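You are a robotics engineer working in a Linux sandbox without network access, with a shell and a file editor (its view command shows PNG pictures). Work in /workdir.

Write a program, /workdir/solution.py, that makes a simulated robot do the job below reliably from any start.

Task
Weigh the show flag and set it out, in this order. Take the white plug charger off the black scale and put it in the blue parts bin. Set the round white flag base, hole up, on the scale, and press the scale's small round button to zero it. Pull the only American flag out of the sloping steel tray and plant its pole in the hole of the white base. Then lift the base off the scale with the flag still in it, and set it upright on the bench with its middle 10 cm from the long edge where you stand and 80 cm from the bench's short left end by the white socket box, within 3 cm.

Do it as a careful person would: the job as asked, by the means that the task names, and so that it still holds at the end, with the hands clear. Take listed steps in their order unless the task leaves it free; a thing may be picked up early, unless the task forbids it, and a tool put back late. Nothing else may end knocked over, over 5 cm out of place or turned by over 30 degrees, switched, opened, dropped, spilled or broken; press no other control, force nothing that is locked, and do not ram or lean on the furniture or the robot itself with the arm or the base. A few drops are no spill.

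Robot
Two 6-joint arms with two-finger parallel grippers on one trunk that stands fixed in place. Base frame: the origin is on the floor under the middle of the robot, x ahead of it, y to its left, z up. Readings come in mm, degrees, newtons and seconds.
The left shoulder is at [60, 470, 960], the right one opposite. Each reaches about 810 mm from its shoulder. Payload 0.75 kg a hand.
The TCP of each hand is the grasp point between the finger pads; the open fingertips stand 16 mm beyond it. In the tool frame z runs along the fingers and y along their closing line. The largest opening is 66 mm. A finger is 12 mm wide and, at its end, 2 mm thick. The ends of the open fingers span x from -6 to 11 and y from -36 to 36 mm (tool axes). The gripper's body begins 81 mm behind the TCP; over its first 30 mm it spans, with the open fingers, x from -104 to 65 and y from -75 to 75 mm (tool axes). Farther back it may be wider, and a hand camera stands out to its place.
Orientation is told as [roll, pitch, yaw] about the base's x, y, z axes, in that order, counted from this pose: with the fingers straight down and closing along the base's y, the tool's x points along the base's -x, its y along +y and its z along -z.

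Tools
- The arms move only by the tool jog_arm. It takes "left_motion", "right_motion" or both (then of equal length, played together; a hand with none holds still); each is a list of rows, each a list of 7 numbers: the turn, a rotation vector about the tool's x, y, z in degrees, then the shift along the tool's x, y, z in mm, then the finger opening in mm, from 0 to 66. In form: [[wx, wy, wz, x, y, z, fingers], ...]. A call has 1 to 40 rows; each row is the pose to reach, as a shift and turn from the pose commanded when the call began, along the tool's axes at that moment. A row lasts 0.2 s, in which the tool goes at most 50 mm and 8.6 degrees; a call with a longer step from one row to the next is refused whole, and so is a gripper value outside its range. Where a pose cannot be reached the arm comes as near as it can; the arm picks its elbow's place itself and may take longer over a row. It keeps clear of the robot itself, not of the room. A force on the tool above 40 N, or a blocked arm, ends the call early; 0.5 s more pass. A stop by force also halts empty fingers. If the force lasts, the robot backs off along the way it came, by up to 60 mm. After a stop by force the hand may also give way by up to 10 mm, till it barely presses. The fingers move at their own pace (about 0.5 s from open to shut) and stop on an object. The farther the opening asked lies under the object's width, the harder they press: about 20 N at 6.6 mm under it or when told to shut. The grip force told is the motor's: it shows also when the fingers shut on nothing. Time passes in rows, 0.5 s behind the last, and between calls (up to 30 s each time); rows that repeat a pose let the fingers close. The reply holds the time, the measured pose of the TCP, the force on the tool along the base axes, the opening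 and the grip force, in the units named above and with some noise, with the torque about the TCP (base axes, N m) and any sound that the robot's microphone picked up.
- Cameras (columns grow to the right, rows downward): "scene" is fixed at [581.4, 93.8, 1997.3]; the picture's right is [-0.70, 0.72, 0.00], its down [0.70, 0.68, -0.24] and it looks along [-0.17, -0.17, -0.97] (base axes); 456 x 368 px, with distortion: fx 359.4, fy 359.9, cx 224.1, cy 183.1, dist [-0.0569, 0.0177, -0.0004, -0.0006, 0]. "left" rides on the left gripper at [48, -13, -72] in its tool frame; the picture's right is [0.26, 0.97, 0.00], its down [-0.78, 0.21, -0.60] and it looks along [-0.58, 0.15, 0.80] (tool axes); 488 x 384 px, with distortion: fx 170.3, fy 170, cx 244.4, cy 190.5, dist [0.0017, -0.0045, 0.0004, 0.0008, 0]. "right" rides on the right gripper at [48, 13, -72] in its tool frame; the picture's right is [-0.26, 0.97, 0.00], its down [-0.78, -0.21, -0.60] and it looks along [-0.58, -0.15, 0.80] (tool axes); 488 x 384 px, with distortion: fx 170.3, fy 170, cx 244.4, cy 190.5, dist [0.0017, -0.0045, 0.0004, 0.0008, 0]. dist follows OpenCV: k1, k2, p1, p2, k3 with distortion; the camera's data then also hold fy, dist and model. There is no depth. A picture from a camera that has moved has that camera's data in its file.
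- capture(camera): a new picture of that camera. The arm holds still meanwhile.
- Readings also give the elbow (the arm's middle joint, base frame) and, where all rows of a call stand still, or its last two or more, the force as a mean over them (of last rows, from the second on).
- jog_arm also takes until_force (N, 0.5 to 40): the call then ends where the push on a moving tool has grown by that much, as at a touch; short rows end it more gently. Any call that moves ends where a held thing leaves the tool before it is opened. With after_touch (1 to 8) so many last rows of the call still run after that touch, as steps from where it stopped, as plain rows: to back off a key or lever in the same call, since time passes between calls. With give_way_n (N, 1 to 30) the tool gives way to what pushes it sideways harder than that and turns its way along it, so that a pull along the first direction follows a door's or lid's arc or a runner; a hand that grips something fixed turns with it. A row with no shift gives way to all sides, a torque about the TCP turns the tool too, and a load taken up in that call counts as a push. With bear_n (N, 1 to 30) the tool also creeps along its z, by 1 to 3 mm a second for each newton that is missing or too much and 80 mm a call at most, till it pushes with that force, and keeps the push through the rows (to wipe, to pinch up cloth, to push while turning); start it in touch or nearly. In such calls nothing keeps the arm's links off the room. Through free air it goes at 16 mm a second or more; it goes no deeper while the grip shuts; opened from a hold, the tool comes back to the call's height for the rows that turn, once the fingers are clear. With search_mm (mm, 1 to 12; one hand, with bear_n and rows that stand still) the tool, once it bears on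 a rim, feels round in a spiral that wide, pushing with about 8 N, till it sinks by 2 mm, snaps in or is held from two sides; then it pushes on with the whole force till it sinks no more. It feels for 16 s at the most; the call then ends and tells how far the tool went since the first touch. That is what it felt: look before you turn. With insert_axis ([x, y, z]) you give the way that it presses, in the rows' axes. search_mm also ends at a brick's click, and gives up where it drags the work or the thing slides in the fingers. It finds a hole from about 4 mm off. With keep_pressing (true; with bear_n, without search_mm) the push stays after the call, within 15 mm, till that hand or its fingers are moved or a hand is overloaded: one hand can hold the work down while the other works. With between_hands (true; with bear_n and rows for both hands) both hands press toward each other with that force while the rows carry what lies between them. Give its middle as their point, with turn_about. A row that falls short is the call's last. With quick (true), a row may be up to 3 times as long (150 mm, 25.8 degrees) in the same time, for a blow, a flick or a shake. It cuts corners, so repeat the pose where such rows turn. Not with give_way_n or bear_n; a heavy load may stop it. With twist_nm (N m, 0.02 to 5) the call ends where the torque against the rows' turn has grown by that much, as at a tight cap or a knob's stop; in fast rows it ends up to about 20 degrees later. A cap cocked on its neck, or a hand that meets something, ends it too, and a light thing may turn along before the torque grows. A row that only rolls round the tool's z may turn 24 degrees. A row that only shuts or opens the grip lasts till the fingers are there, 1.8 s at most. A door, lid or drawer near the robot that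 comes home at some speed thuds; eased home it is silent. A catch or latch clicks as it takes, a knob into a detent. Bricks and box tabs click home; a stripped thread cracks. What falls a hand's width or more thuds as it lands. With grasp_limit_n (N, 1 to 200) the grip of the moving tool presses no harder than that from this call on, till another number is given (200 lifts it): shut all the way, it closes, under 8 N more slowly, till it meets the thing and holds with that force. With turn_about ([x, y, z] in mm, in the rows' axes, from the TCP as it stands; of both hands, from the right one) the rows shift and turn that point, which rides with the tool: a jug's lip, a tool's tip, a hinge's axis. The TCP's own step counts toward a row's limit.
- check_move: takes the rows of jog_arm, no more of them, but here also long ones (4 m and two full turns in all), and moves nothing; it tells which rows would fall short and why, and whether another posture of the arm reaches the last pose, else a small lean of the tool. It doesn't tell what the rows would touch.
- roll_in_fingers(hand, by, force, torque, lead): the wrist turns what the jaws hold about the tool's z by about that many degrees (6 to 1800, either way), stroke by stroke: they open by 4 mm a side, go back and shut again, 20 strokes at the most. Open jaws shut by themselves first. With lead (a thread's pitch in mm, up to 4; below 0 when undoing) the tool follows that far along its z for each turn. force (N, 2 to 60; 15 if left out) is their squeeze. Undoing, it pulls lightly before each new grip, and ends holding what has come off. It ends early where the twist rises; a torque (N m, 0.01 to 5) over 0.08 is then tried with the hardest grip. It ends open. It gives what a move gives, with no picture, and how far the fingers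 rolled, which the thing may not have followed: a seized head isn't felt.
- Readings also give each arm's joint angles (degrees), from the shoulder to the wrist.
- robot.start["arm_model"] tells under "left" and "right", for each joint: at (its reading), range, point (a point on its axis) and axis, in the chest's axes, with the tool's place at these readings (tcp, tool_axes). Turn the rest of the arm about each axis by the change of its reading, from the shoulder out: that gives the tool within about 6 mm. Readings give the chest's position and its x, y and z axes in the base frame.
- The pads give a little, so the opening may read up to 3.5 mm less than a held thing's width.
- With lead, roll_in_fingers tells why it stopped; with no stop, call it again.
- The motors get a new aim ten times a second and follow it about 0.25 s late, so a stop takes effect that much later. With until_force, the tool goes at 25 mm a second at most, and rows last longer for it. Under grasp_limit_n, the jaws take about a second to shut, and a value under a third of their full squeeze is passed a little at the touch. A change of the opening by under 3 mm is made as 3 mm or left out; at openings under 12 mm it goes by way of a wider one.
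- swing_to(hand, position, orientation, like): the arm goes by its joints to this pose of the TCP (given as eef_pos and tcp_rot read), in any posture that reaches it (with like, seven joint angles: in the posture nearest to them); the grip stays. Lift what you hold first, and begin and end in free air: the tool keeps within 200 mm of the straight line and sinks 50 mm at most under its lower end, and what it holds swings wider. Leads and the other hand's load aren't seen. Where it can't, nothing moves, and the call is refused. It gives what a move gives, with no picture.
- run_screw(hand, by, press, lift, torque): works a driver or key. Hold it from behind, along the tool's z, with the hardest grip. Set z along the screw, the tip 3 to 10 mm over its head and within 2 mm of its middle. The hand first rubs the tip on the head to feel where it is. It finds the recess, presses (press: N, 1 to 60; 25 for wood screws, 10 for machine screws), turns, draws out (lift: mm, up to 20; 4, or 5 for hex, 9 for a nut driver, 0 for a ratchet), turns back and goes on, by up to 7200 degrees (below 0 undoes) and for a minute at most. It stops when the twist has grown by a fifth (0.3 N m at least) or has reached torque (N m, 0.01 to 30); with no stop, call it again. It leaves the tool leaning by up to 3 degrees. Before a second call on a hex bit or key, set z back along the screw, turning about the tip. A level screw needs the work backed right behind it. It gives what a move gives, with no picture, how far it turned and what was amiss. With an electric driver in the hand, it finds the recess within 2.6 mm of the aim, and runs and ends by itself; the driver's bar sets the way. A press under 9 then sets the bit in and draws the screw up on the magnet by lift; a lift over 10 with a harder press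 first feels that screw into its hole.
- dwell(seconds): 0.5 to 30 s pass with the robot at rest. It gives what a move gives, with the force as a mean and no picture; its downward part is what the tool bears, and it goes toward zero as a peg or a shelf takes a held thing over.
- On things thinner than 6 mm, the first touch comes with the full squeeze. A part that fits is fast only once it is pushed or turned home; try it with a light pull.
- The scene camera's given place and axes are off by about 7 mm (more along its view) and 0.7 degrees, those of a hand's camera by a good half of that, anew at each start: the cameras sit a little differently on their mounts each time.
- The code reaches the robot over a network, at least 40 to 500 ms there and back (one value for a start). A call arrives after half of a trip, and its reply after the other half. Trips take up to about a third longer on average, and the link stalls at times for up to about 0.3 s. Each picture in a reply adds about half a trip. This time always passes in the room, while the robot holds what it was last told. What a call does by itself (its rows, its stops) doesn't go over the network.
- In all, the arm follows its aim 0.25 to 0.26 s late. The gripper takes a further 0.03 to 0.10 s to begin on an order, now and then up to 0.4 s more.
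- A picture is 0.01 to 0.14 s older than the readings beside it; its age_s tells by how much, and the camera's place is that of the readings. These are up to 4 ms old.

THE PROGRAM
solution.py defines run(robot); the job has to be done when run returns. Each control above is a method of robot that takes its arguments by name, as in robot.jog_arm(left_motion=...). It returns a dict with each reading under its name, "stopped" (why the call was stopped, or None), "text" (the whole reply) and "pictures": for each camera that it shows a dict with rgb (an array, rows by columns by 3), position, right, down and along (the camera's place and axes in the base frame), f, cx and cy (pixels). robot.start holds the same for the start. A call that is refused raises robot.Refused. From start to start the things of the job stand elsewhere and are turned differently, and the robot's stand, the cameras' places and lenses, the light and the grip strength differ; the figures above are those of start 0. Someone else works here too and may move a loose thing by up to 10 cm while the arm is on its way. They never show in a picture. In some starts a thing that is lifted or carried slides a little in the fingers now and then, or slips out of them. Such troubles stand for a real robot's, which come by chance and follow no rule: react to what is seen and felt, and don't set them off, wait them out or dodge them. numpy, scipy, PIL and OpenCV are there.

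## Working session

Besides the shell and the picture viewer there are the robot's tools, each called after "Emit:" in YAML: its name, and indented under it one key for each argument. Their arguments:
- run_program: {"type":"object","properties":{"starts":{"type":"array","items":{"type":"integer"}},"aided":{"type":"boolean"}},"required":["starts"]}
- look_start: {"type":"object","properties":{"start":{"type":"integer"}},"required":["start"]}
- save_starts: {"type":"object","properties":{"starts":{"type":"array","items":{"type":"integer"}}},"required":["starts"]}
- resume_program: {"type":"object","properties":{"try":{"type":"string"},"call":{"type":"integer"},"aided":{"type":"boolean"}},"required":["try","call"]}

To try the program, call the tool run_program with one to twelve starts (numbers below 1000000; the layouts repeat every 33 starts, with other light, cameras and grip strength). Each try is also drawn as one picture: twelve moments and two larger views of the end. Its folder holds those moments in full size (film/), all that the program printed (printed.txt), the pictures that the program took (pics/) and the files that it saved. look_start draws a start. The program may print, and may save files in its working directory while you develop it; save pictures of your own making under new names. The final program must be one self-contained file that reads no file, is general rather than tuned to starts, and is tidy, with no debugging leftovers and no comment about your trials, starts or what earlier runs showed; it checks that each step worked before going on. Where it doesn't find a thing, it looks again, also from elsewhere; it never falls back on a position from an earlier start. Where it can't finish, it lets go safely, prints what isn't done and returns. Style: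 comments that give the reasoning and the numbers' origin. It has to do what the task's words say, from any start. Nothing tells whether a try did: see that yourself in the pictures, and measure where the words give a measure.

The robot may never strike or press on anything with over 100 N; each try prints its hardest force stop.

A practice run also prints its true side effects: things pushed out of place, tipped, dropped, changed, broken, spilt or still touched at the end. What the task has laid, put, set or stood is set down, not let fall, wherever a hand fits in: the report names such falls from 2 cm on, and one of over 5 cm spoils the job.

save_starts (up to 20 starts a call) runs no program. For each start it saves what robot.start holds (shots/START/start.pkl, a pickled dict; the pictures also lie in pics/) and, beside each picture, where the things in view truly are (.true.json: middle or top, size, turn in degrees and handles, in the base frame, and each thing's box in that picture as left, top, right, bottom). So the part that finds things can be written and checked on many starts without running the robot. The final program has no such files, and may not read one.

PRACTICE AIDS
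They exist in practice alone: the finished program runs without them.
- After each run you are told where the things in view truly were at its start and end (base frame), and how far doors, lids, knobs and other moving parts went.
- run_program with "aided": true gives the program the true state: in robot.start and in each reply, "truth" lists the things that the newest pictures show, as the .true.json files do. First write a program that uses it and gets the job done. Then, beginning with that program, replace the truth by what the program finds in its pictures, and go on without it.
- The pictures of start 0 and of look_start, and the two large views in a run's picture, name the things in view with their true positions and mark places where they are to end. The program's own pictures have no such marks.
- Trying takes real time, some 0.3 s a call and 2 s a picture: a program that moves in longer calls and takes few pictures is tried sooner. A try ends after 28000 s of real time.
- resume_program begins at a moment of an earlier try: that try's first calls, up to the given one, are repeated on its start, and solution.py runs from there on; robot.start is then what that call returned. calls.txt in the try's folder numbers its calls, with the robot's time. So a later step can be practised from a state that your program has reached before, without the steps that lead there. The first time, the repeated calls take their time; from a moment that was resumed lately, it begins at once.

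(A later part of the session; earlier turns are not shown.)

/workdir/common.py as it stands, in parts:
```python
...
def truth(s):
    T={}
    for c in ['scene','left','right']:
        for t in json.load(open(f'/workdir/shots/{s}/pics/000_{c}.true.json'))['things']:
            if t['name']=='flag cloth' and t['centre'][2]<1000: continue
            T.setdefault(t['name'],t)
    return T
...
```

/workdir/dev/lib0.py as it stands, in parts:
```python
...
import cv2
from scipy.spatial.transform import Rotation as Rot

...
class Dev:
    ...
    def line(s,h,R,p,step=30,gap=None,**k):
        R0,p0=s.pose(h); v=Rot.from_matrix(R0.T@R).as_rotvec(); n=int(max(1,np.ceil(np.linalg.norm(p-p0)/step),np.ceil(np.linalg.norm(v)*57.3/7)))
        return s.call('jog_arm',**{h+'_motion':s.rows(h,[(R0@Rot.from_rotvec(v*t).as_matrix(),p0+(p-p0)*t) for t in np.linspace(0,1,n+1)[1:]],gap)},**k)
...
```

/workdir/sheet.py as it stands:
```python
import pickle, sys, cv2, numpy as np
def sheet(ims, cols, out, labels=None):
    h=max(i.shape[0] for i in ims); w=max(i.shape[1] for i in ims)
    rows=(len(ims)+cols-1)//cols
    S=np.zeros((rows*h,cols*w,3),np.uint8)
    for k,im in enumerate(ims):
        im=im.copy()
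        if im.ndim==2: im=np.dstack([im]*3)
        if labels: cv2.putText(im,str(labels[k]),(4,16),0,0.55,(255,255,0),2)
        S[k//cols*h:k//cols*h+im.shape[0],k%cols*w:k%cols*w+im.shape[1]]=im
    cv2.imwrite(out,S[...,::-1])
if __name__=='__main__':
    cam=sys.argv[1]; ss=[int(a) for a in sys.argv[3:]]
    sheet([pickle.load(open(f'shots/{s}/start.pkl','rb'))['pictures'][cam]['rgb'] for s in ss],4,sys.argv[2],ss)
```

View /workdir/v/a.png

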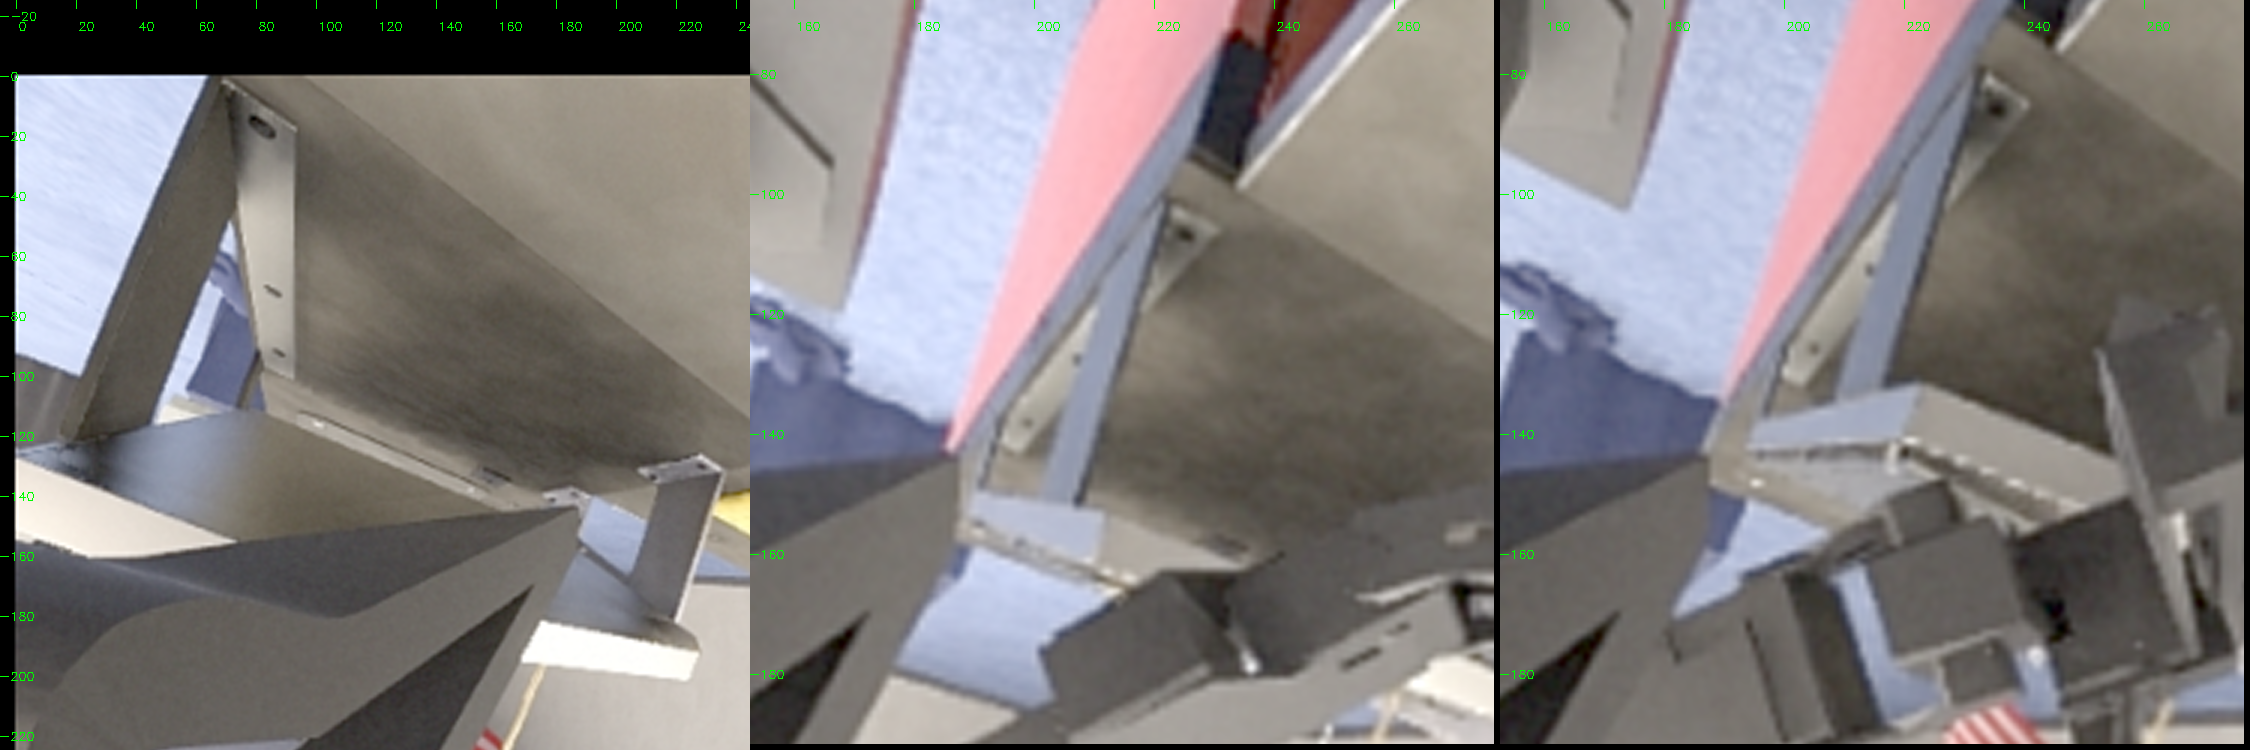

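```bash
mkdir -p /workdir/src && cd /workdir/src && cat > 10_kin.py <<'E'
import itertools
from dataclasses import dataclass

import cv2
import numpy as np
from scipy.optimize import least_squares
from scipy.spatial.transform import Rotation

# Lengths are in mm and angles in degrees, in the robot's base frame unless a comment says otherwise.
SIDES = ("left", "right")
OTHER = {"left": "right", "right": "left"}
UP = np.array([0.0, 0.0, 1.0])


class Stuck(Exception):
    """A step cannot be done, or did not work after its retries."""


# ---------------------------------------------------------------------------------------------
# Poses and the arms' kinematics
# ---------------------------------------------------------------------------------------------

# Link lengths, joint senses and ranges as robot.start["arm_model"] gives them.
SHOULDER = {"left": np.array([60.0, 470.0, 960.0]), "right": np.array([60.0, -470.0, 960.0])}
SENSE = {"left": np.array([-1, 1, 1, -1, 1, -1.0]), "right": np.ones(6)}
UPPER_ARM, FOREARM, HAND = np.array([59.55, 0.0, 300.0]), 300.0, 199.8
# The ranges used for planning keep 6 degrees off the joints' ends, and keep the elbow and the wrist
# bent: stretched out, either one is singular and the arm no longer follows a straight line.
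JOINT_LOW = np.array([-110, -95, 25, -168, 14, -168.0])
JOINT_HIGH = np.array([110, 64, 165, 168, 120, 168.0])
# About how far the hand's outer parts travel for one degree of each joint, in mm.
JOINT_LEVER = np.array([10, 10, 7, 3, 3.5, 2.0])


def unit(v):
    v = np.asarray(v, float)
    return v / np.linalg.norm(v, axis=-1, keepdims=True)


def wrap(degrees, period=360):
    return (degrees + period / 2) % period - period / 2


def bearing(v):
    """The direction of a vector on the floor plan, from x toward y."""
    return np.degrees(np.arctan2(v[..., 1], v[..., 0]))


def shift(offset):
    """The pose (a 4 x 4 matrix) that only shifts; like all pose functions, it takes stacks too."""
    offset = np.asarray(offset, float)
    pose = np.tile(np.eye(4), offset.shape[:-1] + (1, 1))
    pose[..., :3, 3] = offset
    return pose


def turn(axis, degrees):
    """The pose that only turns, about the axis "x", "y" or "z"."""
    angle = np.radians(degrees)
    i, j = {"x": (1, 2), "y": (2, 0), "z": (0, 1)}[axis]
    pose = np.tile(np.eye(4), np.shape(angle) + (1, 1))
    pose[..., i, i] = pose[..., j, j] = np.cos(angle)
    pose[..., j, i], pose[..., i, j] = np.sin(angle), -np.sin(angle)
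    return pose


def swivel(rotation_vector):
    """The pose that only turns, by a rotation vector in degrees."""
    rotation_vector = np.asarray(rotation_vector, float)
    pose = np.tile(np.eye(4), rotation_vector.shape[:-1] + (1, 1))
    pose[..., :3, :3] = Rotation.from_rotvec(rotation_vector, degrees=True).as_matrix()
    return pose


def turn_of(pose):
    """The rotation vector of a pose, in degrees."""
    return Rotation.from_matrix(pose[..., :3, :3]).as_rotvec(degrees=True)


def pos(pose):
    return pose[..., :3, 3]


def apply(pose, points):
    """Points (n x 3) given in a pose's own axes, in the axes that the pose is given in."""
    return np.asarray(points, float) @ np.swapaxes(pose[..., :3, :3], -1, -2) + pos(pose)[..., None, :]


def inverse(pose):
    return np.linalg.inv(pose)


def aim(azimuth, tilt, roll=0.0):
    """A tool whose fingers lean by tilt from straight down toward azimuth.

    With no roll the fingers close along a level line and the hand's camera is on the underside.
    """
    return turn("z", azimuth) @ turn("y", 180.0 - np.asarray(tilt)) @ turn("z", roll)


def blend(first, last, shares):
    """Poses on the straight way from one pose to another."""
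    shares = np.asarray(shares, float)[:, None]
    poses = first @ swivel(shares * turn_of(inverse(first) @ last))
    poses[:, :3, 3] = pos(first) + shares * (pos(last) - pos(first))
    return poses


def links(side, joints):
    """The elbow's place, the wrist's place and the tool's pose at these joint angles."""
    q = np.moveaxis(np.asarray(joints, float), -1, 0)
    elbow = shift(SHOULDER[side]) @ turn("z", q[0]) @ turn("y", q[1]) @ shift(UPPER_ARM)
    wrist = elbow @ turn("y", q[2]) @ shift(FOREARM * UP)
    tool = wrist @ turn("z", q[3]) @ turn("y", q[4]) @ turn("z", q[5]) @ shift(HAND * UP)
    return pos(elbow), pos(wrist), tool


def tool_at(side, joints):
    return links(side, joints)[2]


def joints_for(side, pose):
    """The joint angles for a tool pose, elbow up and wrist bent forward; NaN where out of reach."""
    wrist = pos(pose) - HAND * pose[..., :3, 2] - SHOULDER[side]
    upper, crank = np.linalg.norm(UPPER_ARM), np.degrees(np.arctan2(UPPER_ARM[0], UPPER_ARM[2]))
    span = np.linalg.norm(wrist, axis=-1)
    with np.errstate(invalid="ignore"):
        bend = np.degrees(np.arccos((span ** 2 - upper ** 2 - FOREARM ** 2) / (2 * upper * FOREARM)))
        rise = np.degrees(np.arccos((span ** 2 + upper ** 2 - FOREARM ** 2) / (2 * upper * span)))
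        waist, elbow = bearing(wrist), bend + crank
        shoulder = np.degrees(np.arccos(wrist[..., 2] / span)) - rise - crank
    hand = turn("y", -shoulder - elbow) @ turn("z", -waist) @ pose
    pitch = np.degrees(np.arccos(np.clip(hand[..., 2, 2], -1, 1)))
    roll = np.degrees(np.arctan2(hand[..., 2, 1], -hand[..., 2, 0]))
    return np.stack([waist, shoulder, elbow, bearing(hand[..., :3, 2]), pitch, roll], -1)


def in_range(joints):
    return np.all((joints >= JOINT_LOW) & (joints <= JOINT_HIGH), axis=-1)


E
cat > 20_world.py <<'E'
# ---------------------------------------------------------------------------------------------
# Shapes: the robot as balls, the room as boxes. Sizes were measured in the hand cameras' pictures.
# ---------------------------------------------------------------------------------------------

BENCH_TOP = 790.0
BENCH_SIZE = np.array([750.0, 1370.0])      # between the outer sides of its white edging
GOAL = np.array([100.0, -800.0, 0.0])       # the task's measures, from the bench's near left corner
TRAY = shift([204, -1100, 184]) @ turn("x", 13)     # from that corner: the socket in the tray's face

# A thing's own axes start in the middle of its underside, with z up.
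SCALE_HEIGHT = 18.0
PAN, BUTTON, DISPLAY = np.array([[18, 0, 18.0], [-86.5, -56, 21], [-86, 0, 18]])
BASE_RADIUS, HUB_HEIGHT, HOLE_DEPTH = 36.0, 32.0, 25.0
CHARGER_SIZE = np.array([45.0, 36.0, 24.0])         # its body; the prongs add 17 along x
BIN_SIZE = np.array([150.0, 100.0, 65.0])
# The flag's axes start at the pole's foot, with z along the pole and the cloth toward x.
POLE_LENGTH, POLE_WIDTH, SOCKET_DEPTH, CLOTH_START = 278.0, 4.5, 28.0, 148.0

# Each ball is x, y, z and radius in tool axes. A finger's y counts outward from its pad.
FINGER_BALLS = np.array([
    [-1, 1, 12, 4], [5, 1, 12, 4], [-1, 2, 0, 5], [7, 2, 0, 5], [-3, 4, -14, 6], [11, 4, -14, 6],
    [-4, 5, -28, 7], [15, 5, -28, 7], [-5, 7, -43, 8], [19, 7, -43, 8], [-6, 8, -58, 10],
    [24, 8, -58, 10], [5, 10, -72, 16.0]])
HAND_BALLS = np.array([
    [-8, -52, -102, 26], [-8, -18, -104, 28], [-8, 18, -104, 28], [-8, 52, -102, 26],     # rails
    [-4, 0, -138, 32], [0, 0, -170, 32], [30, 0, -96, 18],                                # wrist
    [-50, 0, -124, 22], [-84, -9, -110, 25], [-84, 9, -110, 25.0]])                       # top block
CAMERA_BALL = {"left": [53, -13, -83, 16], "right": [53, 13, -83, 16]}
# Along the forearm from the wrist, and along the upper arm from the elbow: share of the way, radius.
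FOREARM_BALLS = np.array([[0, 36], [.11, 34], [.22, 34], [.33, 34], [.45, 28], [.56, 28], [.67, 28],
                          [.8, 42], [1, 52]])
UPPER_ARM_BALLS = np.array([[.2, 45], [.4, 45], [.6, 45], [.8, 55], [1, 70]])
NO_BALLS = np.zeros((0, 4))


def ball_row(first, last, radius, count):
    return np.c_[np.linspace(first, last, count), np.full(count, float(radius))]


def moved_balls(pose, balls):
    centres = apply(pose, balls[:, :3])
    return np.concatenate([centres, np.broadcast_to(balls[:, 3:], centres.shape[:-1] + (1,))], -1)


def arm_balls(side, joints, gap, load=NO_BALLS):
    """The balls of an arm, and of what it holds (load, in tool axes), at these joint angles."""
    elbow, wrist, tool = links(side, joints)
    finger = FINGER_BALLS + [0, gap / 2, 0, 0]
    parts = [moved_balls(tool, np.vstack([finger, finger * [1, -1, 1, 1], HAND_BALLS,
                                          CAMERA_BALL[side], load]))]
    for first, last, balls in ((wrist, elbow, FOREARM_BALLS), (elbow, SHOULDER[side], UPPER_ARM_BALLS)):
        centres = first[..., None, :] + balls[:, :1] * (last - first)[..., None, :]
        parts.append(np.concatenate([centres, np.broadcast_to(balls[:, 1:], centres.shape[:-1] + (1,))], -1))
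    return np.concatenate(parts, -2)


def box(pose, x, y, z, rounding=0.0):
    """A box that spans the ranges x, y and z of a pose's axes, with rounded edges."""
    low, high = np.array([x, y, z], float).T
    return inverse(pose @ shift((low + high) / 2)), np.maximum((high - low) / 2 - rounding, 0), rounding


def furniture_boxes(bench):
    """The bench with the tray bolted to it, and the space taken by what stands about on it."""
    tray = bench @ TRAY
    return [
        box(bench, (0, 750), (-1370, 0), (-300, 0)),
        box(bench, (-25, 310), (-1600, -1020), (0, 110)),               # the tray's legs
        box(tray, (-232, 86), (-420, 36), (-45, 0)),                    # its face ...
        box(tray, (-232, 62), (0, 88), (-45, 0)),
        box(tray @ shift([-146, 151, 0]) @ turn("z", -17), (0, 218), (-80, 0), (-45, 0)),   # ... and tip
        box(tray @ shift([-146, 151, 0]) @ turn("z", 25.5), (-96, 0), (-80, 0), (-45, 0)),
        box(tray, (78, 88), (-420, 36), (0, 22)),                       # its far lip
        box(tray, (-36, 12), (-300, -88), (0, 72)),                     # the pins stuck in it
        box(bench, (395, 750), (-1370, 0), (0, 45)),                    # the back row of things
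        box(bench, (405, 465), (-720, -630), (0, 105)),                 # ... with a block of needles
        box(bench, (-20, 520), (-175, 100), (0, 290)),                  # bottle, socket box, other flag
        box(bench, (-5, 155), (-350, -190), (-80, 55), 40),             # bowl
        box(bench, (240, 490), (-405, -175), (-80, 70), 40),            # turntable
        box(np.eye(4), (-300, 170), (-700, 700), (600, 835)),           # the robot's own base plate
    ]


def thing_boxes(name, pose):
    if name == "scale":
        return [box(pose, (-108, 108), (-84, 84), (0, SCALE_HEIGHT))]
    if name == "charger":
        return [box(pose, (-40, 40), (-18, 18), (0, 24))]
    if name == "base":
        return [box(pose, (-34, 34), (-34, 34), (0, 6)), box(pose, (-12, 12), (-12, 12), (0, HUB_HEIGHT))]
    if name == "bin":
        return [box(pose, (-75, 75), (-50, -46), (0, 65)), box(pose, (-75, 75), (46, 50), (0, 65)),
                box(pose, (-75, -70), (-50, 50), (0, 65)), box(pose, (70, 75), (-50, 50), (0, 65)),
                box(pose, (-70, 70), (-46, 46), (0, 14))]               # the floor with loose parts
    if name == "pole":
        return [box(pose, (-3, 3), (-3, 3), (0, POLE_LENGTH), 3)]
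    return [box(pose, (0, 50), (-12, 12), (CLOTH_START - 10, 255), 10),  # the cloth droops outward
            box(pose, (40, 112), (-25, 25), (110, 215), 20)]


THING_BALLS = {
    "charger": np.vstack([ball_row([-27, y, 12], [27, y, 12], 13, 5) for y in (-6, 6)]),
    "base": np.array([[30 * np.cos(a), 30 * np.sin(a), 5, 6] for a in np.arange(10) * np.pi / 5]),
    "pole": ball_row([0, 0, 4], [0, 0, POLE_LENGTH], 4, 18),
    "cloth": np.array([[30, 0, 165, 22], [25, 0, 220, 22], [70, 0, 145, 28], [70, 0, 190, 25],
                       [95, 0, 130, 20.0]]),
}


class Space:
    """The obstacles that one arm has to keep clear of, with its finger gap and what it holds."""

    def __init__(self, side, gap, boxes, balls=NO_BALLS, load=NO_BALLS):
        self.side, self.gap, self.balls, self.load = side, gap, balls, load
        self.frames, self.halves, self.roundings = (np.array(part) for part in zip(*boxes))

    def clearance(self, joints):
        """The least distance to an obstacle for each row of joint angles; -inf if out of range."""
        joints = np.asarray(joints, float)
        rows = joints.reshape(-1, 6)
        result = np.full(len(rows), -np.inf)
        usable = np.flatnonzero(in_range(rows))
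        for first in range(0, len(usable), 200):
            part = usable[first:first + 200]
            own = arm_balls(self.side, rows[part], self.gap, self.load)
            centres = own[..., :3].reshape(-1, 3)
            beyond = np.abs(apply(self.frames, centres)) - self.halves[:, None]
            outside = np.maximum(beyond, 0)
            apart = (np.sqrt(np.einsum("bnk,bnk->bn", outside, outside)) - self.roundings[:, None]).min(0)
            if len(self.balls):
                apart = np.minimum(apart, (cdist(centres, self.balls[:, :3]) - self.balls[:, 3]).min(1))
            result[part] = (apart.reshape(len(part), -1) - own[..., 3]).min(1)
        return result.reshape(joints.shape[:-1])

    def pose_clearance(self, poses):
        return self.clearance(joints_for(self.side, poses))


# ---------------------------------------------------------------------------------------------
# Finding a way
# ---------------------------------------------------------------------------------------------

def find_path(first, last, low, high, lever, clearance, margin, rounds=600):
    """Corners of a free way between two states, by two random trees that grow together; or None.

    lever turns each coordinate into mm of travel. The margin tapers off toward an end that itself
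    lies nearer than that to an obstacle.
    """
    rng = np.random.default_rng(0)
    ends = np.array([first, last], float)
    slack = np.minimum(clearance(ends), margin) - 0.5
    if not np.isfinite(slack).all():
        return None

    def distance(a, b):
        return np.linalg.norm((a - b) * lever, axis=-1)

    def reach(a, b):
        """How far one gets from a toward b, and whether that is all the way."""
        states = np.linspace(a, b, int(distance(a, b) / 10) + 2)
        needed = np.minimum(margin, (slack + 0.1 * distance(states[:, None], ends)).min(1))
        blocked = np.flatnonzero(clearance(states) < needed)
        return (states[max(blocked[0] - 2, 0)], False) if len(blocked) else (b, True)

    def grow(tree, target, limit):
        nearest = int(np.argmin(distance(np.array([node for node, _ in tree]), target)))
        node = tree[nearest][0]
        share = min(1.0, limit / max(distance(node, target), 1e-9))
        state, arrived = reach(node, node + share * (target - node))
        if arrived or distance(state, node) > 5:
            tree.append((state, nearest))
        return arrived

    def branch(tree):
        states, index = [], len(tree) - 1
        while index is not None:
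            state, index = tree[index]
            states.append(state)
        return states

    if reach(*ends)[1]:
        return ends
    trees = [(ends[0], None)], [(ends[1], None)]
    for count in range(rounds):
        mine, theirs = trees[count % 2], trees[1 - count % 2]
        spread = (60 + 2 * count) / lever       # search near the straight way first
        between = ends[0] + rng.uniform() * (ends[1] - ends[0])
        size = len(mine)
        grow(mine, np.clip(between + spread * rng.normal(size=len(lever)), low, high), 200)
        if len(mine) > size and grow(theirs, mine[-1][0], np.inf):
            path = branch(trees[0])[::-1] + branch(trees[1])[1:]
            corners, at = [path[0]], 0
            while at < len(path) - 1:           # cut every corner that can be cut
                at = next(k for k in range(len(path) - 1, at, -1) if k == at + 1 or reach(path[at], path[k])[1])
                corners.append(path[at])
            return np.array(corners)
    return None


def joint_path(space, first, last, margin):
    """A free way between two postures as a list of legs (rows of joint angles), or None."""
    corners = find_path(first, last, JOINT_LOW, JOINT_HIGH, JOINT_LEVER, space.clearance, margin)
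    if corners is None:
        return None
    return [np.linspace(a, b, 30) for a, b in zip(corners, corners[1:])]


def upright_path(space, first, last, margin, ceiling):
    """The like between two tool poses, with no turn but about the vertical, and below a ceiling."""
    heading = first.copy()
    heading[:3, 3] = 0
    swing = turn_of(last @ inverse(first))[2]

    def joints(states):
        return joints_for(space.side, shift(states[..., :3]) @ turn("z", states[..., 3]) @ heading)

    low, high = np.array([200, -900, BENCH_TOP, -120]), np.array([850, 900, ceiling, 120])
    corners = find_path(np.r_[pos(first), 0], np.r_[pos(last), swing], low, high, np.array([1, 1, 1, 4.0]),
                        lambda states: space.clearance(joints(states)), margin)
    if corners is None:
        return None
    return [joints(np.linspace(a, b, 60)) for a, b in zip(corners, corners[1:])]


E
sed -i 's/^from scipy.spatial.transform import Rotation/from scipy.spatial.distance import cdist\nfrom scipy.spatial.transform import Rotation/' 10_kin.py
cd /workdir && cat > S.py <<'E'
"""dev: load the source parts into one namespace"""
import glob
for _f in sorted(glob.glob('/workdir/src/[0-9]*.py')):
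    exec(compile(open(_f).read(),_f,'exec'))
import common as C, pickle, time
from sheet import sheet
np.set_printoptions(precision=2,suppress=True,linewidth=200)
def true_things(T):
    """poses of the things from a truth dict name->entry"""
    o={}
    if 'demo bench' in T:
        b=T['demo bench']['top']; o['bench']=shift([b[0]-375,b[1]+685,790.])
    if 'kitchen scale pan' in T:
        t=T['kitchen scale pan']; o['scale']=shift([*t['top'][:2],790])@turn('z',t['yaw']+90)@shift([-18,0,0])
    if 'plug charger' in T:
        t=T['plug charger']; o['charger']=shift(np.array(t['centre'])-[0,0,12])@turn('z',t['yaw'])@shift([-8.5,0,0])
    if 'flag desk stand' in T:
        t=T['flag desk stand']; o['base']=shift(np.array(t['centre'])-[0,0,16])
    if 'parts bin' in T:
        t=T['parts bin']; o['bin']=shift([*t['centre'][:2],790])@turn('z',t['yaw']+90)
    return o
def layout(s):
    o=true_things(C.truth(s)); o['flag']=o['bench']@TRAY@shift([0,0,-SOCKET_DEPTH])@turn('z',-155); return o
E
python - <<'E'
from S import *
for s in range(0,40,3):
    T=C.truth(s); f=layout(s)['flag']; print(s,apply(f,[[0,0,139]])-T['small american flag']['centre'])
    if 'flag cloth' in T and 'own_corners' in T['flag cloth']: print(apply(inverse(f),T['flag cloth']['own_corners']).round().tolist())
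q=np.array([20,10,70,30,50,-40.]); print(joints_for('left',tool_at('left',q)))
E
```

```text
0 [[0.   0.03 0.16]]
[[-0.0, 4.0, 151.0], [107.0, 49.0, 111.0], [106.0, -34.0, 154.0], [1.0, 5.0, 252.0]]
3 [[0.   0.03 0.16]]
[[-0.0, 4.0, 151.0], [107.0, 49.0, 111.0], [106.0, -34.0, 154.0], [1.0, 5.0, 252.0]]
6 [[0.   0.03 0.16]]
[[-0.0, 4.0, 151.0], [107.0, 49.0, 111.0], [106.0, -34.0, 154.0], [1.0, 5.0, 252.0]]
9 [[0.   0.03 0.16]]
12 [[0.   0.03 0.16]]
[[-0.0, 4.0, 151.0], [107.0, 49.0, 111.0], [106.0, -34.0, 154.0], [1.0, 5.0, 252.0]]
15 [[0.   0.03 0.16]]
[[-1.0, 4.0, 151.0], [106.0, 49.0, 111.0], [106.0, -34.0, 154.0], [1.0, 5.0, 252.0]]
18 [[0.   0.03 0.16]]
[[-1.0, 4.0, 151.0], [107.0, 49.0, 111.0], [106.0, -34.0, 154.0], [1.0, 5.0, 252.0]]
21 [[0.   0.03 0.16]]
[[-0.0, 4.0, 151.0], [107.0, 49.0, 111.0], [106.0, -34.0, 154.0], [1.0, 5.0, 252.0]]
24 [[0.   0.03 0.16]]
[[-0.0, 4.0, 151.0], [107.0, 49.0, 111.0], [106.0, -34.0, 154.0], [1.0, 5.0, 252.0]]
27 [[0.   0.03 0.16]]
[[-0.0, 4.0, 151.0], [107.0, 49.0, 111.0], [106.0, -34.0, 154.0], [1.0, 5.0, 252.0]]
30 [[0.   0.03 0.16]]
[[-1.0, 4.0, 151.0], [106.0, 49.0, 111.0], [106.0, -34.0, 154.0], [1.0, 5.0, 252.0]]
33 [[0.   0.03 0.16]]
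[[-0.0, 4.0, 151.0], [107.0, 49.0, 111.0], [106.0, -34.0, 154.0], [1.0, 5.0, 252.0]]
36 [[0.   0.03 0.16]]
[[-0.0, 4.0, 151.0], [107.0, 49.0, 111.0], [106.0, -34.0, 154.0], [1.0, 5.0, 252.0]]
39 [[0.   0.03 0.16]]
[[-0.0, 4.0, 151.0], [107.0, 49.0, 111.0], [106.0, -34.0, 154.0], [1.0, 5.0, 252.0]]
[ 20.  10.  70.  30.  50. -40.]
```

```bash
cd /workdir/src && python - <<'E'
s=open('20_world.py').read()
a=s.index('class Space:'); b=s.index('# ---------------------------------------------------------------------------------------------\n# Finding a way')
s=s[:a]+'''class Space:
    """The obstacles that one arm has to keep clear of, with its finger gap and what it holds."""

    def __init__(self, side, gap, boxes, balls=NO_BALLS, load=NO_BALLS):
        self.side, self.gap, self.balls, self.load = side, gap, balls, load
        self.frames, self.halves, self.roundings = (np.array(part) for part in zip(*boxes))

    def distances(self, joints):
        """For each row of joint angles, the distance to each obstacle; -inf if out of range."""
        rows = np.reshape(joints, (-1, 6))
        result = np.full((len(rows), len(self.frames) + 1), -np.inf)
        usable = np.flatnonzero(in_range(rows))
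        for first in range(0, len(usable), 100):
            part = usable[first:first + 100]
            own = arm_balls(self.side, rows[part], self.gap, self.load).reshape(-1, 4)
            outside = np.maximum(np.abs(apply(self.frames, own[:, :3])) - self.halves[:, None], 0)
            to_boxes = np.sqrt(np.einsum("bnk,bnk->bn", outside, outside)) - self.roundings[:, None]
            to_balls = (cdist(own[:, :3], self.balls[:, :3]) - self.balls[:, 3]).min(1, initial=1e3)
            apart = np.vstack([to_boxes, to_balls]) - own[:, 3]
            result[part] = apart.reshape(len(apart), len(part), -1).min(2).T
        return result.reshape(np.shape(joints)[:-1] + (-1,))

    def clearance(self, joints):
        return self.distances(joints).min(-1)

    def strain(self, poses, least=1.0):
        """How awkward each tool pose is: about 1 for each near obstacle or nearly straight joint.

        It is infinite out of reach, and with less than the least clearance.
        """
        joints = joints_for(self.side, poses)
        apart = self.distances(joints)
        free = apart.min(-1) >= least
        q = np.moveaxis(joints, -1, 0)
        posture = (np.exp((JOINT_LOW[2] - q[2]) / 12) + np.exp((JOINT_LOW[4] - q[4]) / 10)
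                   + (q[3] / 170) ** 4 + (q[5] / 170) ** 4)
        return np.where(free, np.exp(-np.maximum(apart, 0) / 10).sum(-1) + posture, np.inf)

    def line_strain(self, poses, away, least=1.0):
        """The worst strain on the straight ways from the poses to where a shift puts them."""
        strain = self.strain(poses, least)
        away = np.broadcast_to(away, poses.shape[:-2] + (3,))
        for share in (0.15, 0.4, 0.7, 1.0):
            free = np.isfinite(strain)
            strain[free] = np.maximum(strain[free], self.strain(shift(share * away[free]) @ poses[free], least))
        return strain


'''+s[b:]
s=s.replace("box(pose, (40, 112), (-25, 25), (110, 215), 20)]","box(pose, (40, 112), (-45, 45), (108, 205), 25)]")
s=s.replace("[95, 0, 130, 20.0]]","[95, 28, 122, 20], [95, -28, 150, 20.0]]")
s=s.replace('''    tray = bench @ TRAY
    return [
        box(bench, (0, 750), (-1370, 0), (-300, 0)),
        box(bench, (-25, 310), (-1600, -1020), (0, 110)),               # the tray's legs
        box(tray, (-232, 86), (-420, 36), (-45, 0)),                    # its face ...
        box(tray, (-232, 62), (0, 88), (-45, 0)),
        box(tray @ shift([-146, 151, 0]) @ turn("z", -17), (0, 218), (-80, 0), (-45, 0)),   # ... and tip
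        box(tray @ shift([-146, 151, 0]) @ turn("z", 25.5), (-96, 0), (-80, 0), (-45, 0)),
''','''    tray = bench @ TRAY
    tip = tray @ shift([-146, 151, 0])
    slab = (-50, 4)                             # 45 thick, and some room for error in its place
    return [
        box(bench, (0, 750), (-1370, 0), (-300, 0)),
        box(bench, (-25, 310), (-1600, -1020), (0, 110)),               # the tray's legs
        box(tray, (-237, 86), (-420, 60), slab, 5),                     # its face
        box(tip @ turn("z", -17), (0, 222), (-90, 5), slab, 5),         # its pointed upper end
        box(tip @ turn("z", 25.5), (-100, 0), (-70, 5), slab, 5),
        box(tray, (-237, -150), (40, 112), slab, 5),
''')
open('20_world.py','w').write(s)
E
cd /workdir && cat > feas.py <<'E'
from S import *
import sys
def grid(*axes): return [a.ravel() for a in np.meshgrid(*axes,indexing='ij')]
def boxes(o,without=()):
    B=furniture_boxes(o['bench'])
    for n in ('scale','charger','bin','base'):
        if n in o and n not in without: B+=thing_boxes(n,o[n])
    for n in ('pole','cloth'):
        if n not in without: B+=thing_boxes(n,o['flag'])
    return B
def site(o,side,name,gap,poses,grips,lift,without):
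    sp=Space(side,gap,boxes(o,without)); T=poses[:,None]@grips
    s=sp.line_strain(T,-50*T[...,:3,2]); ok=np.isfinite(s)
    s[ok]=np.maximum(s[ok],sp.line_strain(T[ok],lift*UP))
    return s
for s in range(33):
    t0=time.time(); o=layout(s); out=[]
    # charger
    az,tilt,roll=grid([0,180],[0,12,24,35,45],[0,180]); G=shift([0,0,14])@aim(az,tilt,roll)@shift([0,0,-4])
    src=o['charger'][None]
    x,y,yaw,tip=grid([-25,-10,10,25],[-5,5],np.arange(0,360,15),[-20,0,20])
    tg=o['bin']@shift(np.c_[x,y,12+abs(tip)*.4])@turn('z',yaw)@turn('y',tip)
    for side in SIDES:
        a=site(o,side,'charger',60,src,G,60,['charger']).min(0); b=(site(o,side,'charger',44,tg,G,70,['charger'])+abs(tip)[:,None]/20).min(0)
        k=np.argmin(a+b); out.append('%s chg %4.1f+%4.1f t%d'%(side[0],a[k],b[k],tilt[k]) if np.isfinite(a+b).any() else '%s chg (%3.1f|%3.1f)   '%(side[0],a.min(),b.min()))
    del o['charger']
    tl=np.array([0,15,30,42,54]); G=shift([0,0,22])@aim(0*tl,tl)@shift([0,0,-7])
    Z=turn('z',np.arange(0,360,7.5)); pan=o['scale']@shift(PAN)
    for side in SIDES:
        a=site(o,side,'base',60,o['base']@Z,G,45,['base']).min(0); b=site(o,side,'base',50,pan@Z,G,30,['base']).min(0)
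        k=np.argmin(a+b); out.append('%s base %4.1f+%4.1f t%2d'%(side[0],a[k],b[k],tl[k]) if np.isfinite(a+b).any() else '%s base (%3.1f|%3.1f)   '%(side[0],a.min(),b.min()))
    # last
    G=shift([0,0,22])@aim(np.zeros(1),np.array([55.]))@shift([0,0,-8]); goal=o['bench']@shift(GOAL)
    for side in SIDES:
        a=site(o,side,'base',60,pan@Z,G,25,['base','pole','cloth']).min(); b=site(o,side,'base',50,goal@Z,G,40,['base','pole','cloth']).min()
        out.append('%s end %4.1f %4.1f'%(side[0],a,b))
    # plant
    tl=np.array([58,66,74]); G=shift([0,0,72])@aim(0*tl,tl)
    for side in SIDES:
        r=[site(o,side,'base',30,pan@shift([d,d*(1 if side=='right' else -1),0])@Z,G,35,['base','pole','cloth']).min() for d in (0,-22)]
        out.append('%s plant %4.1f %4.1f'%(side[0],*r))
    print('%2d'%s,'|'.join(out),'%.0fs'%(time.time()-t0))
E
python feas.py
```

```text
Traceback (most recent call last):
  File "/workdir/feas.py", line 24, in <module>
    a=site(o,side,'charger',60,src,G,60,['charger']).min(0); b=(site(o,side,'charger',44,tg,G,70,['charger'])+abs(tip)[:,None]/20).min(0)
      ~~~~^^^^^^^^^^^^^^^^^^^^^^^^^^^^^^^^^^^^^^^^^^
  File "/workdir/feas.py", line 13, in site
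    s=sp.line_strain(T,-50*T[...,:3,2]); ok=np.isfinite(s)
  File "/workdir/src/20_world.py", line 156, in line_strain
    strain[free] = np.maximum(strain[free], self.strain(shift(share * away[free]) @ poses[free], least))
                                            ~~~~~~~~~~~^^^^^^^^^^^^^^^^^^^^^^^^^^^^^^^^^^^^^^^^^^^^^^^^
  File "/workdir/src/20_world.py", line 143, in strain
    apart = self.distances(joints)
  File "/workdir/src/20_world.py", line 132, in distances
    return result.reshape(np.shape(joints)[:-1] + (-1,))
           ~~~~~~~~~~~~~~^^^^^^^^^^^^^^^^^^^^^^^^^^^^^^^
ValueError: cannot reshape array of size 0 into shape (0,newaxis)
```

```bash
cd /workdir && sed -i 's/return result.reshape(np.shape(joints)\[:-1\] + (-1,))/return result.reshape(np.shape(joints)[:-1] + result.shape[1:])/' src/20_world.py && export OMP_NUM_THREADS=1 && python feas.py
```

```text
 0 l chg  1.2+ 1.9 t12|r chg (inf|inf)   |l base  0.5+ 0.5 t30|r base (1.8|inf)   |l end  0.6  0.6|r end  inf  0.5|l plant  0.2  0.2|r plant  inf  inf 2s
 1 l chg  1.2+ 1.8 t12|r chg (1.3|inf)   |l base (inf|0.4)   |r base  0.5+ 0.6 t42|l end  0.6  0.8|r end  0.6  0.7|l plant  0.2  0.2|r plant  0.2  0.2 2s
 2 l chg  1.0+ 1.9 t0|r chg (2.3|inf)   |l base (inf|0.4)   |r base (inf|0.7)   |l end  0.6  0.6|r end  0.6  0.7|l plant  0.2  0.3|r plant  0.3  0.2 3s
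 3 l chg  1.0+ 1.9 t24|r chg (inf|inf)   |l base (inf|0.4)   |r base (0.8|inf)   |l end  0.6  0.5|r end  inf  0.6|l plant  0.3  0.3|r plant  inf  1.2 3s
 4 l chg  1.2+ 1.8 t12|r chg (1.2|inf)   |l base (inf|0.5)   |r base  0.5+ 0.6 t42|l end  0.6  0.8|r end  0.6  0.7|l plant  0.2  0.2|r plant  0.2  0.2 3s
 5 l chg  1.6+ 1.9 t24|r chg (inf|inf)   |l base  0.6+ 0.5 t42|r base (0.4|inf)   |l end  0.6  0.5|r end  inf  0.6|l plant  0.2  0.2|r plant  inf  0.6 2s
 6 l chg  1.8+ 1.9 t35|r chg (1.3|inf)   |l base (inf|0.6)   |r base  0.4+ 0.6 t30|l end  0.6  1.0|r end  0.6  0.8|l plant  0.2  0.2|r plant  0.2  0.2 2s
 7 l chg  1.2+ 1.8 t12|r chg (1.4|inf)   |l base  0.6+ 0.5 t30|r base  0.6+ 0.6 t42|l end  0.6  0.8|r end  0.6  0.7|l plant  0.2  0.2|r plant  0.2  0.2 3s
 8 l chg  1.2+ 1.8 t35|r chg (inf|inf)   |l base  0.7+ 0.5 t42|r base (0.4|inf)   |l end  0.6  0.6|r end  inf  0.6|l plant  0.2  0.2|r plant  1.7  0.4 2s
 9 l chg (inf|2.9)   |r chg  0.9+ 2.4 t45|l base (inf|inf)   |r base  0.4+ 0.4 t15|l end  inf  inf|r end  0.6  0.9|l plant  inf  inf|r plant  0.2  0.2 1s
10 l chg  2.0+ 1.8 t24|r chg (inf|inf)   |l base (inf|0.5)   |r base (1.6|inf)   |l end  0.6  0.5|r end  inf  0.6|l plant  0.2  0.2|r plant  inf  inf 2s
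11 l chg (inf|2.8)   |r chg  1.1+ 1.8 t24|l base (inf|inf)   |r base  0.3+ 0.3 t 0|l end  inf  inf|r end  0.7  1.1|l plant  inf  inf|r plant  0.3  0.3 3s
12 l chg  1.2+ 1.9 t45|r chg (1.5|inf)   |l base (inf|0.6)   |r base  0.5+ 0.6 t42|l end  0.6  0.9|r end  0.6  0.8|l plant  0.2  0.2|r plant  0.2  0.2 2s
13 l chg (inf|2.6)   |r chg  1.1+ 1.9 t24|l base (inf|inf)   |r base  0.3+ 0.3 t 0|l end  inf  inf|r end  0.7  1.0|l plant  inf  0.6|r plant  0.3  0.3 3s
14 l chg  1.8+ 1.8 t24|r chg (1.0|4.3)   |l base (inf|0.6)   |r base  0.4+ 0.5 t30|l end  0.6  inf|r end  0.6  0.8|l plant  0.2  0.2|r plant  0.2  0.2 2s
15 l chg  1.9+ 1.8 t24|r chg (inf|inf)   |l base (inf|0.6)   |r base  0.6+ 0.6 t42|l end  0.6  inf|r end  0.6  0.7|l plant  0.2  0.2|r plant  0.3  0.2 2s
16 l chg  1.8+ 1.9 t24|r chg (inf|inf)   |l base (inf|0.5)   |r base (0.6|inf)   |l end  0.6  0.5|r end  inf  0.6|l plant  0.2  0.2|r plant  inf  1.1 2s
17 l chg (inf|1.8)   |r chg (inf|inf)   |l base (inf|0.7)   |r base (0.5|inf)   |l end  0.6  0.7|r end  inf  0.6|l plant  0.3  0.2|r plant  inf  0.4 2s
18 l chg (inf|1.8)   |r chg (inf|inf)   |l base (inf|0.7)   |r base  0.6+ 0.7 t42|l end  0.7  0.8|r end  0.6  0.7|l plant  0.3  0.2|r plant  0.3  0.2 2s
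19 l chg  1.0+ 1.9 t0|r chg (inf|inf)   |l base  0.7+ 0.6 t42|r base  0.6+ 1.5 t54|l end  0.6  0.5|r end  inf  0.6|l plant  0.2  0.3|r plant  0.6  0.3 3s
20 l chg (inf|2.6)   |r chg (inf|inf)   |l base  0.8+ 0.6 t54|r base (0.6|inf)   |l end  0.6  0.5|r end  inf  0.5|l plant  0.2  0.2|r plant  inf  inf 1s
21 l chg  2.3+ 1.9 t35|r chg (1.5|inf)   |l base (inf|0.6)   |r base  0.5+ 0.6 t30|l end  0.6  0.9|r end  0.6  0.8|l plant  0.2  0.2|r plant  0.2  0.2 3s
22 l chg  1.0+ 1.9 t0|r chg (inf|inf)   |l base  0.7+ 0.6 t42|r base (0.6|inf)   |l end  0.6  0.6|r end  inf  0.6|l plant  0.2  0.3|r plant  inf  0.5 4s
23 l chg (inf|2.0)   |r chg (0.9|inf)   |l base (inf|inf)   |r base  0.4+ 0.5 t15|l end  inf  inf|r end  0.6  0.9|l plant  0.7  0.3|r plant  0.2  0.2 2s
24 l chg (inf|1.9)   |r chg (2.2|inf)   |l base (inf|0.6)   |r base  0.6+ 0.6 t42|l end  0.6  0.8|r end  0.6  0.7|l plant  0.2  0.2|r plant  0.2  0.2 3s
25 l chg (inf|1.9)   |r chg (1.8|inf)   |l base (inf|0.6)   |r base  0.5+ 0.6 t42|l end  0.6  0.9|r end  0.6  0.7|l plant  0.2  0.2|r plant  0.2  0.2 3s
26 l chg  1.0+ 1.9 t0|r chg (inf|inf)   |l base  0.4+ 0.4 t15|r base (0.4|inf)   |l end  0.6  0.5|r end  inf  0.5|l plant  0.2  0.3|r plant  inf  inf 3s
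27 l chg  1.3+ 1.8 t12|r chg (inf|inf)   |l base (inf|0.5)   |r base (0.4|inf)   |l end  0.6  0.6|r end  inf  0.6|l plant  0.2  0.2|r plant  1.2  0.4 3s
28 l chg (inf|3.3)   |r chg  1.1+ 2.3 t35|l base (inf|inf)   |r base  0.4+ 0.5 t15|l end  inf  inf|r end  0.6  0.8|l plant  inf  inf|r plant  0.2  0.2 1s
29 l chg (inf|1.9)   |r chg (1.5|inf)   |l base (inf|0.6)   |r base  0.5+ 0.6 t30|l end  0.7  inf|r end  0.6  0.7|l plant  0.2  0.2|r plant  0.2  0.2 2s
30 l chg (inf|1.9)   |r chg (1.0|inf)   |l base (inf|0.6)   |r base  0.5+ 0.5 t30|l end  0.6  inf|r end  0.6  0.9|l plant  0.2  0.2|r plant  0.2  0.2 2s
31 l chg  1.2+ 1.8 t12|r chg (1.3|inf)   |l base (inf|0.4)   |r base  0.6+ 0.6 t42|l end  0.6  0.8|r end  0.6  0.7|l plant  0.2  0.2|r plant  0.2  0.2 3s
32 l chg  1.0+ 1.9 t0|r chg (inf|inf)   |l base  0.7+ 0.6 t42|r base (0.5|inf)   |l end  0.6  0.5|r end  inf  0.6|l plant  0.2  0.3|r plant  0.8  0.3 2s
```

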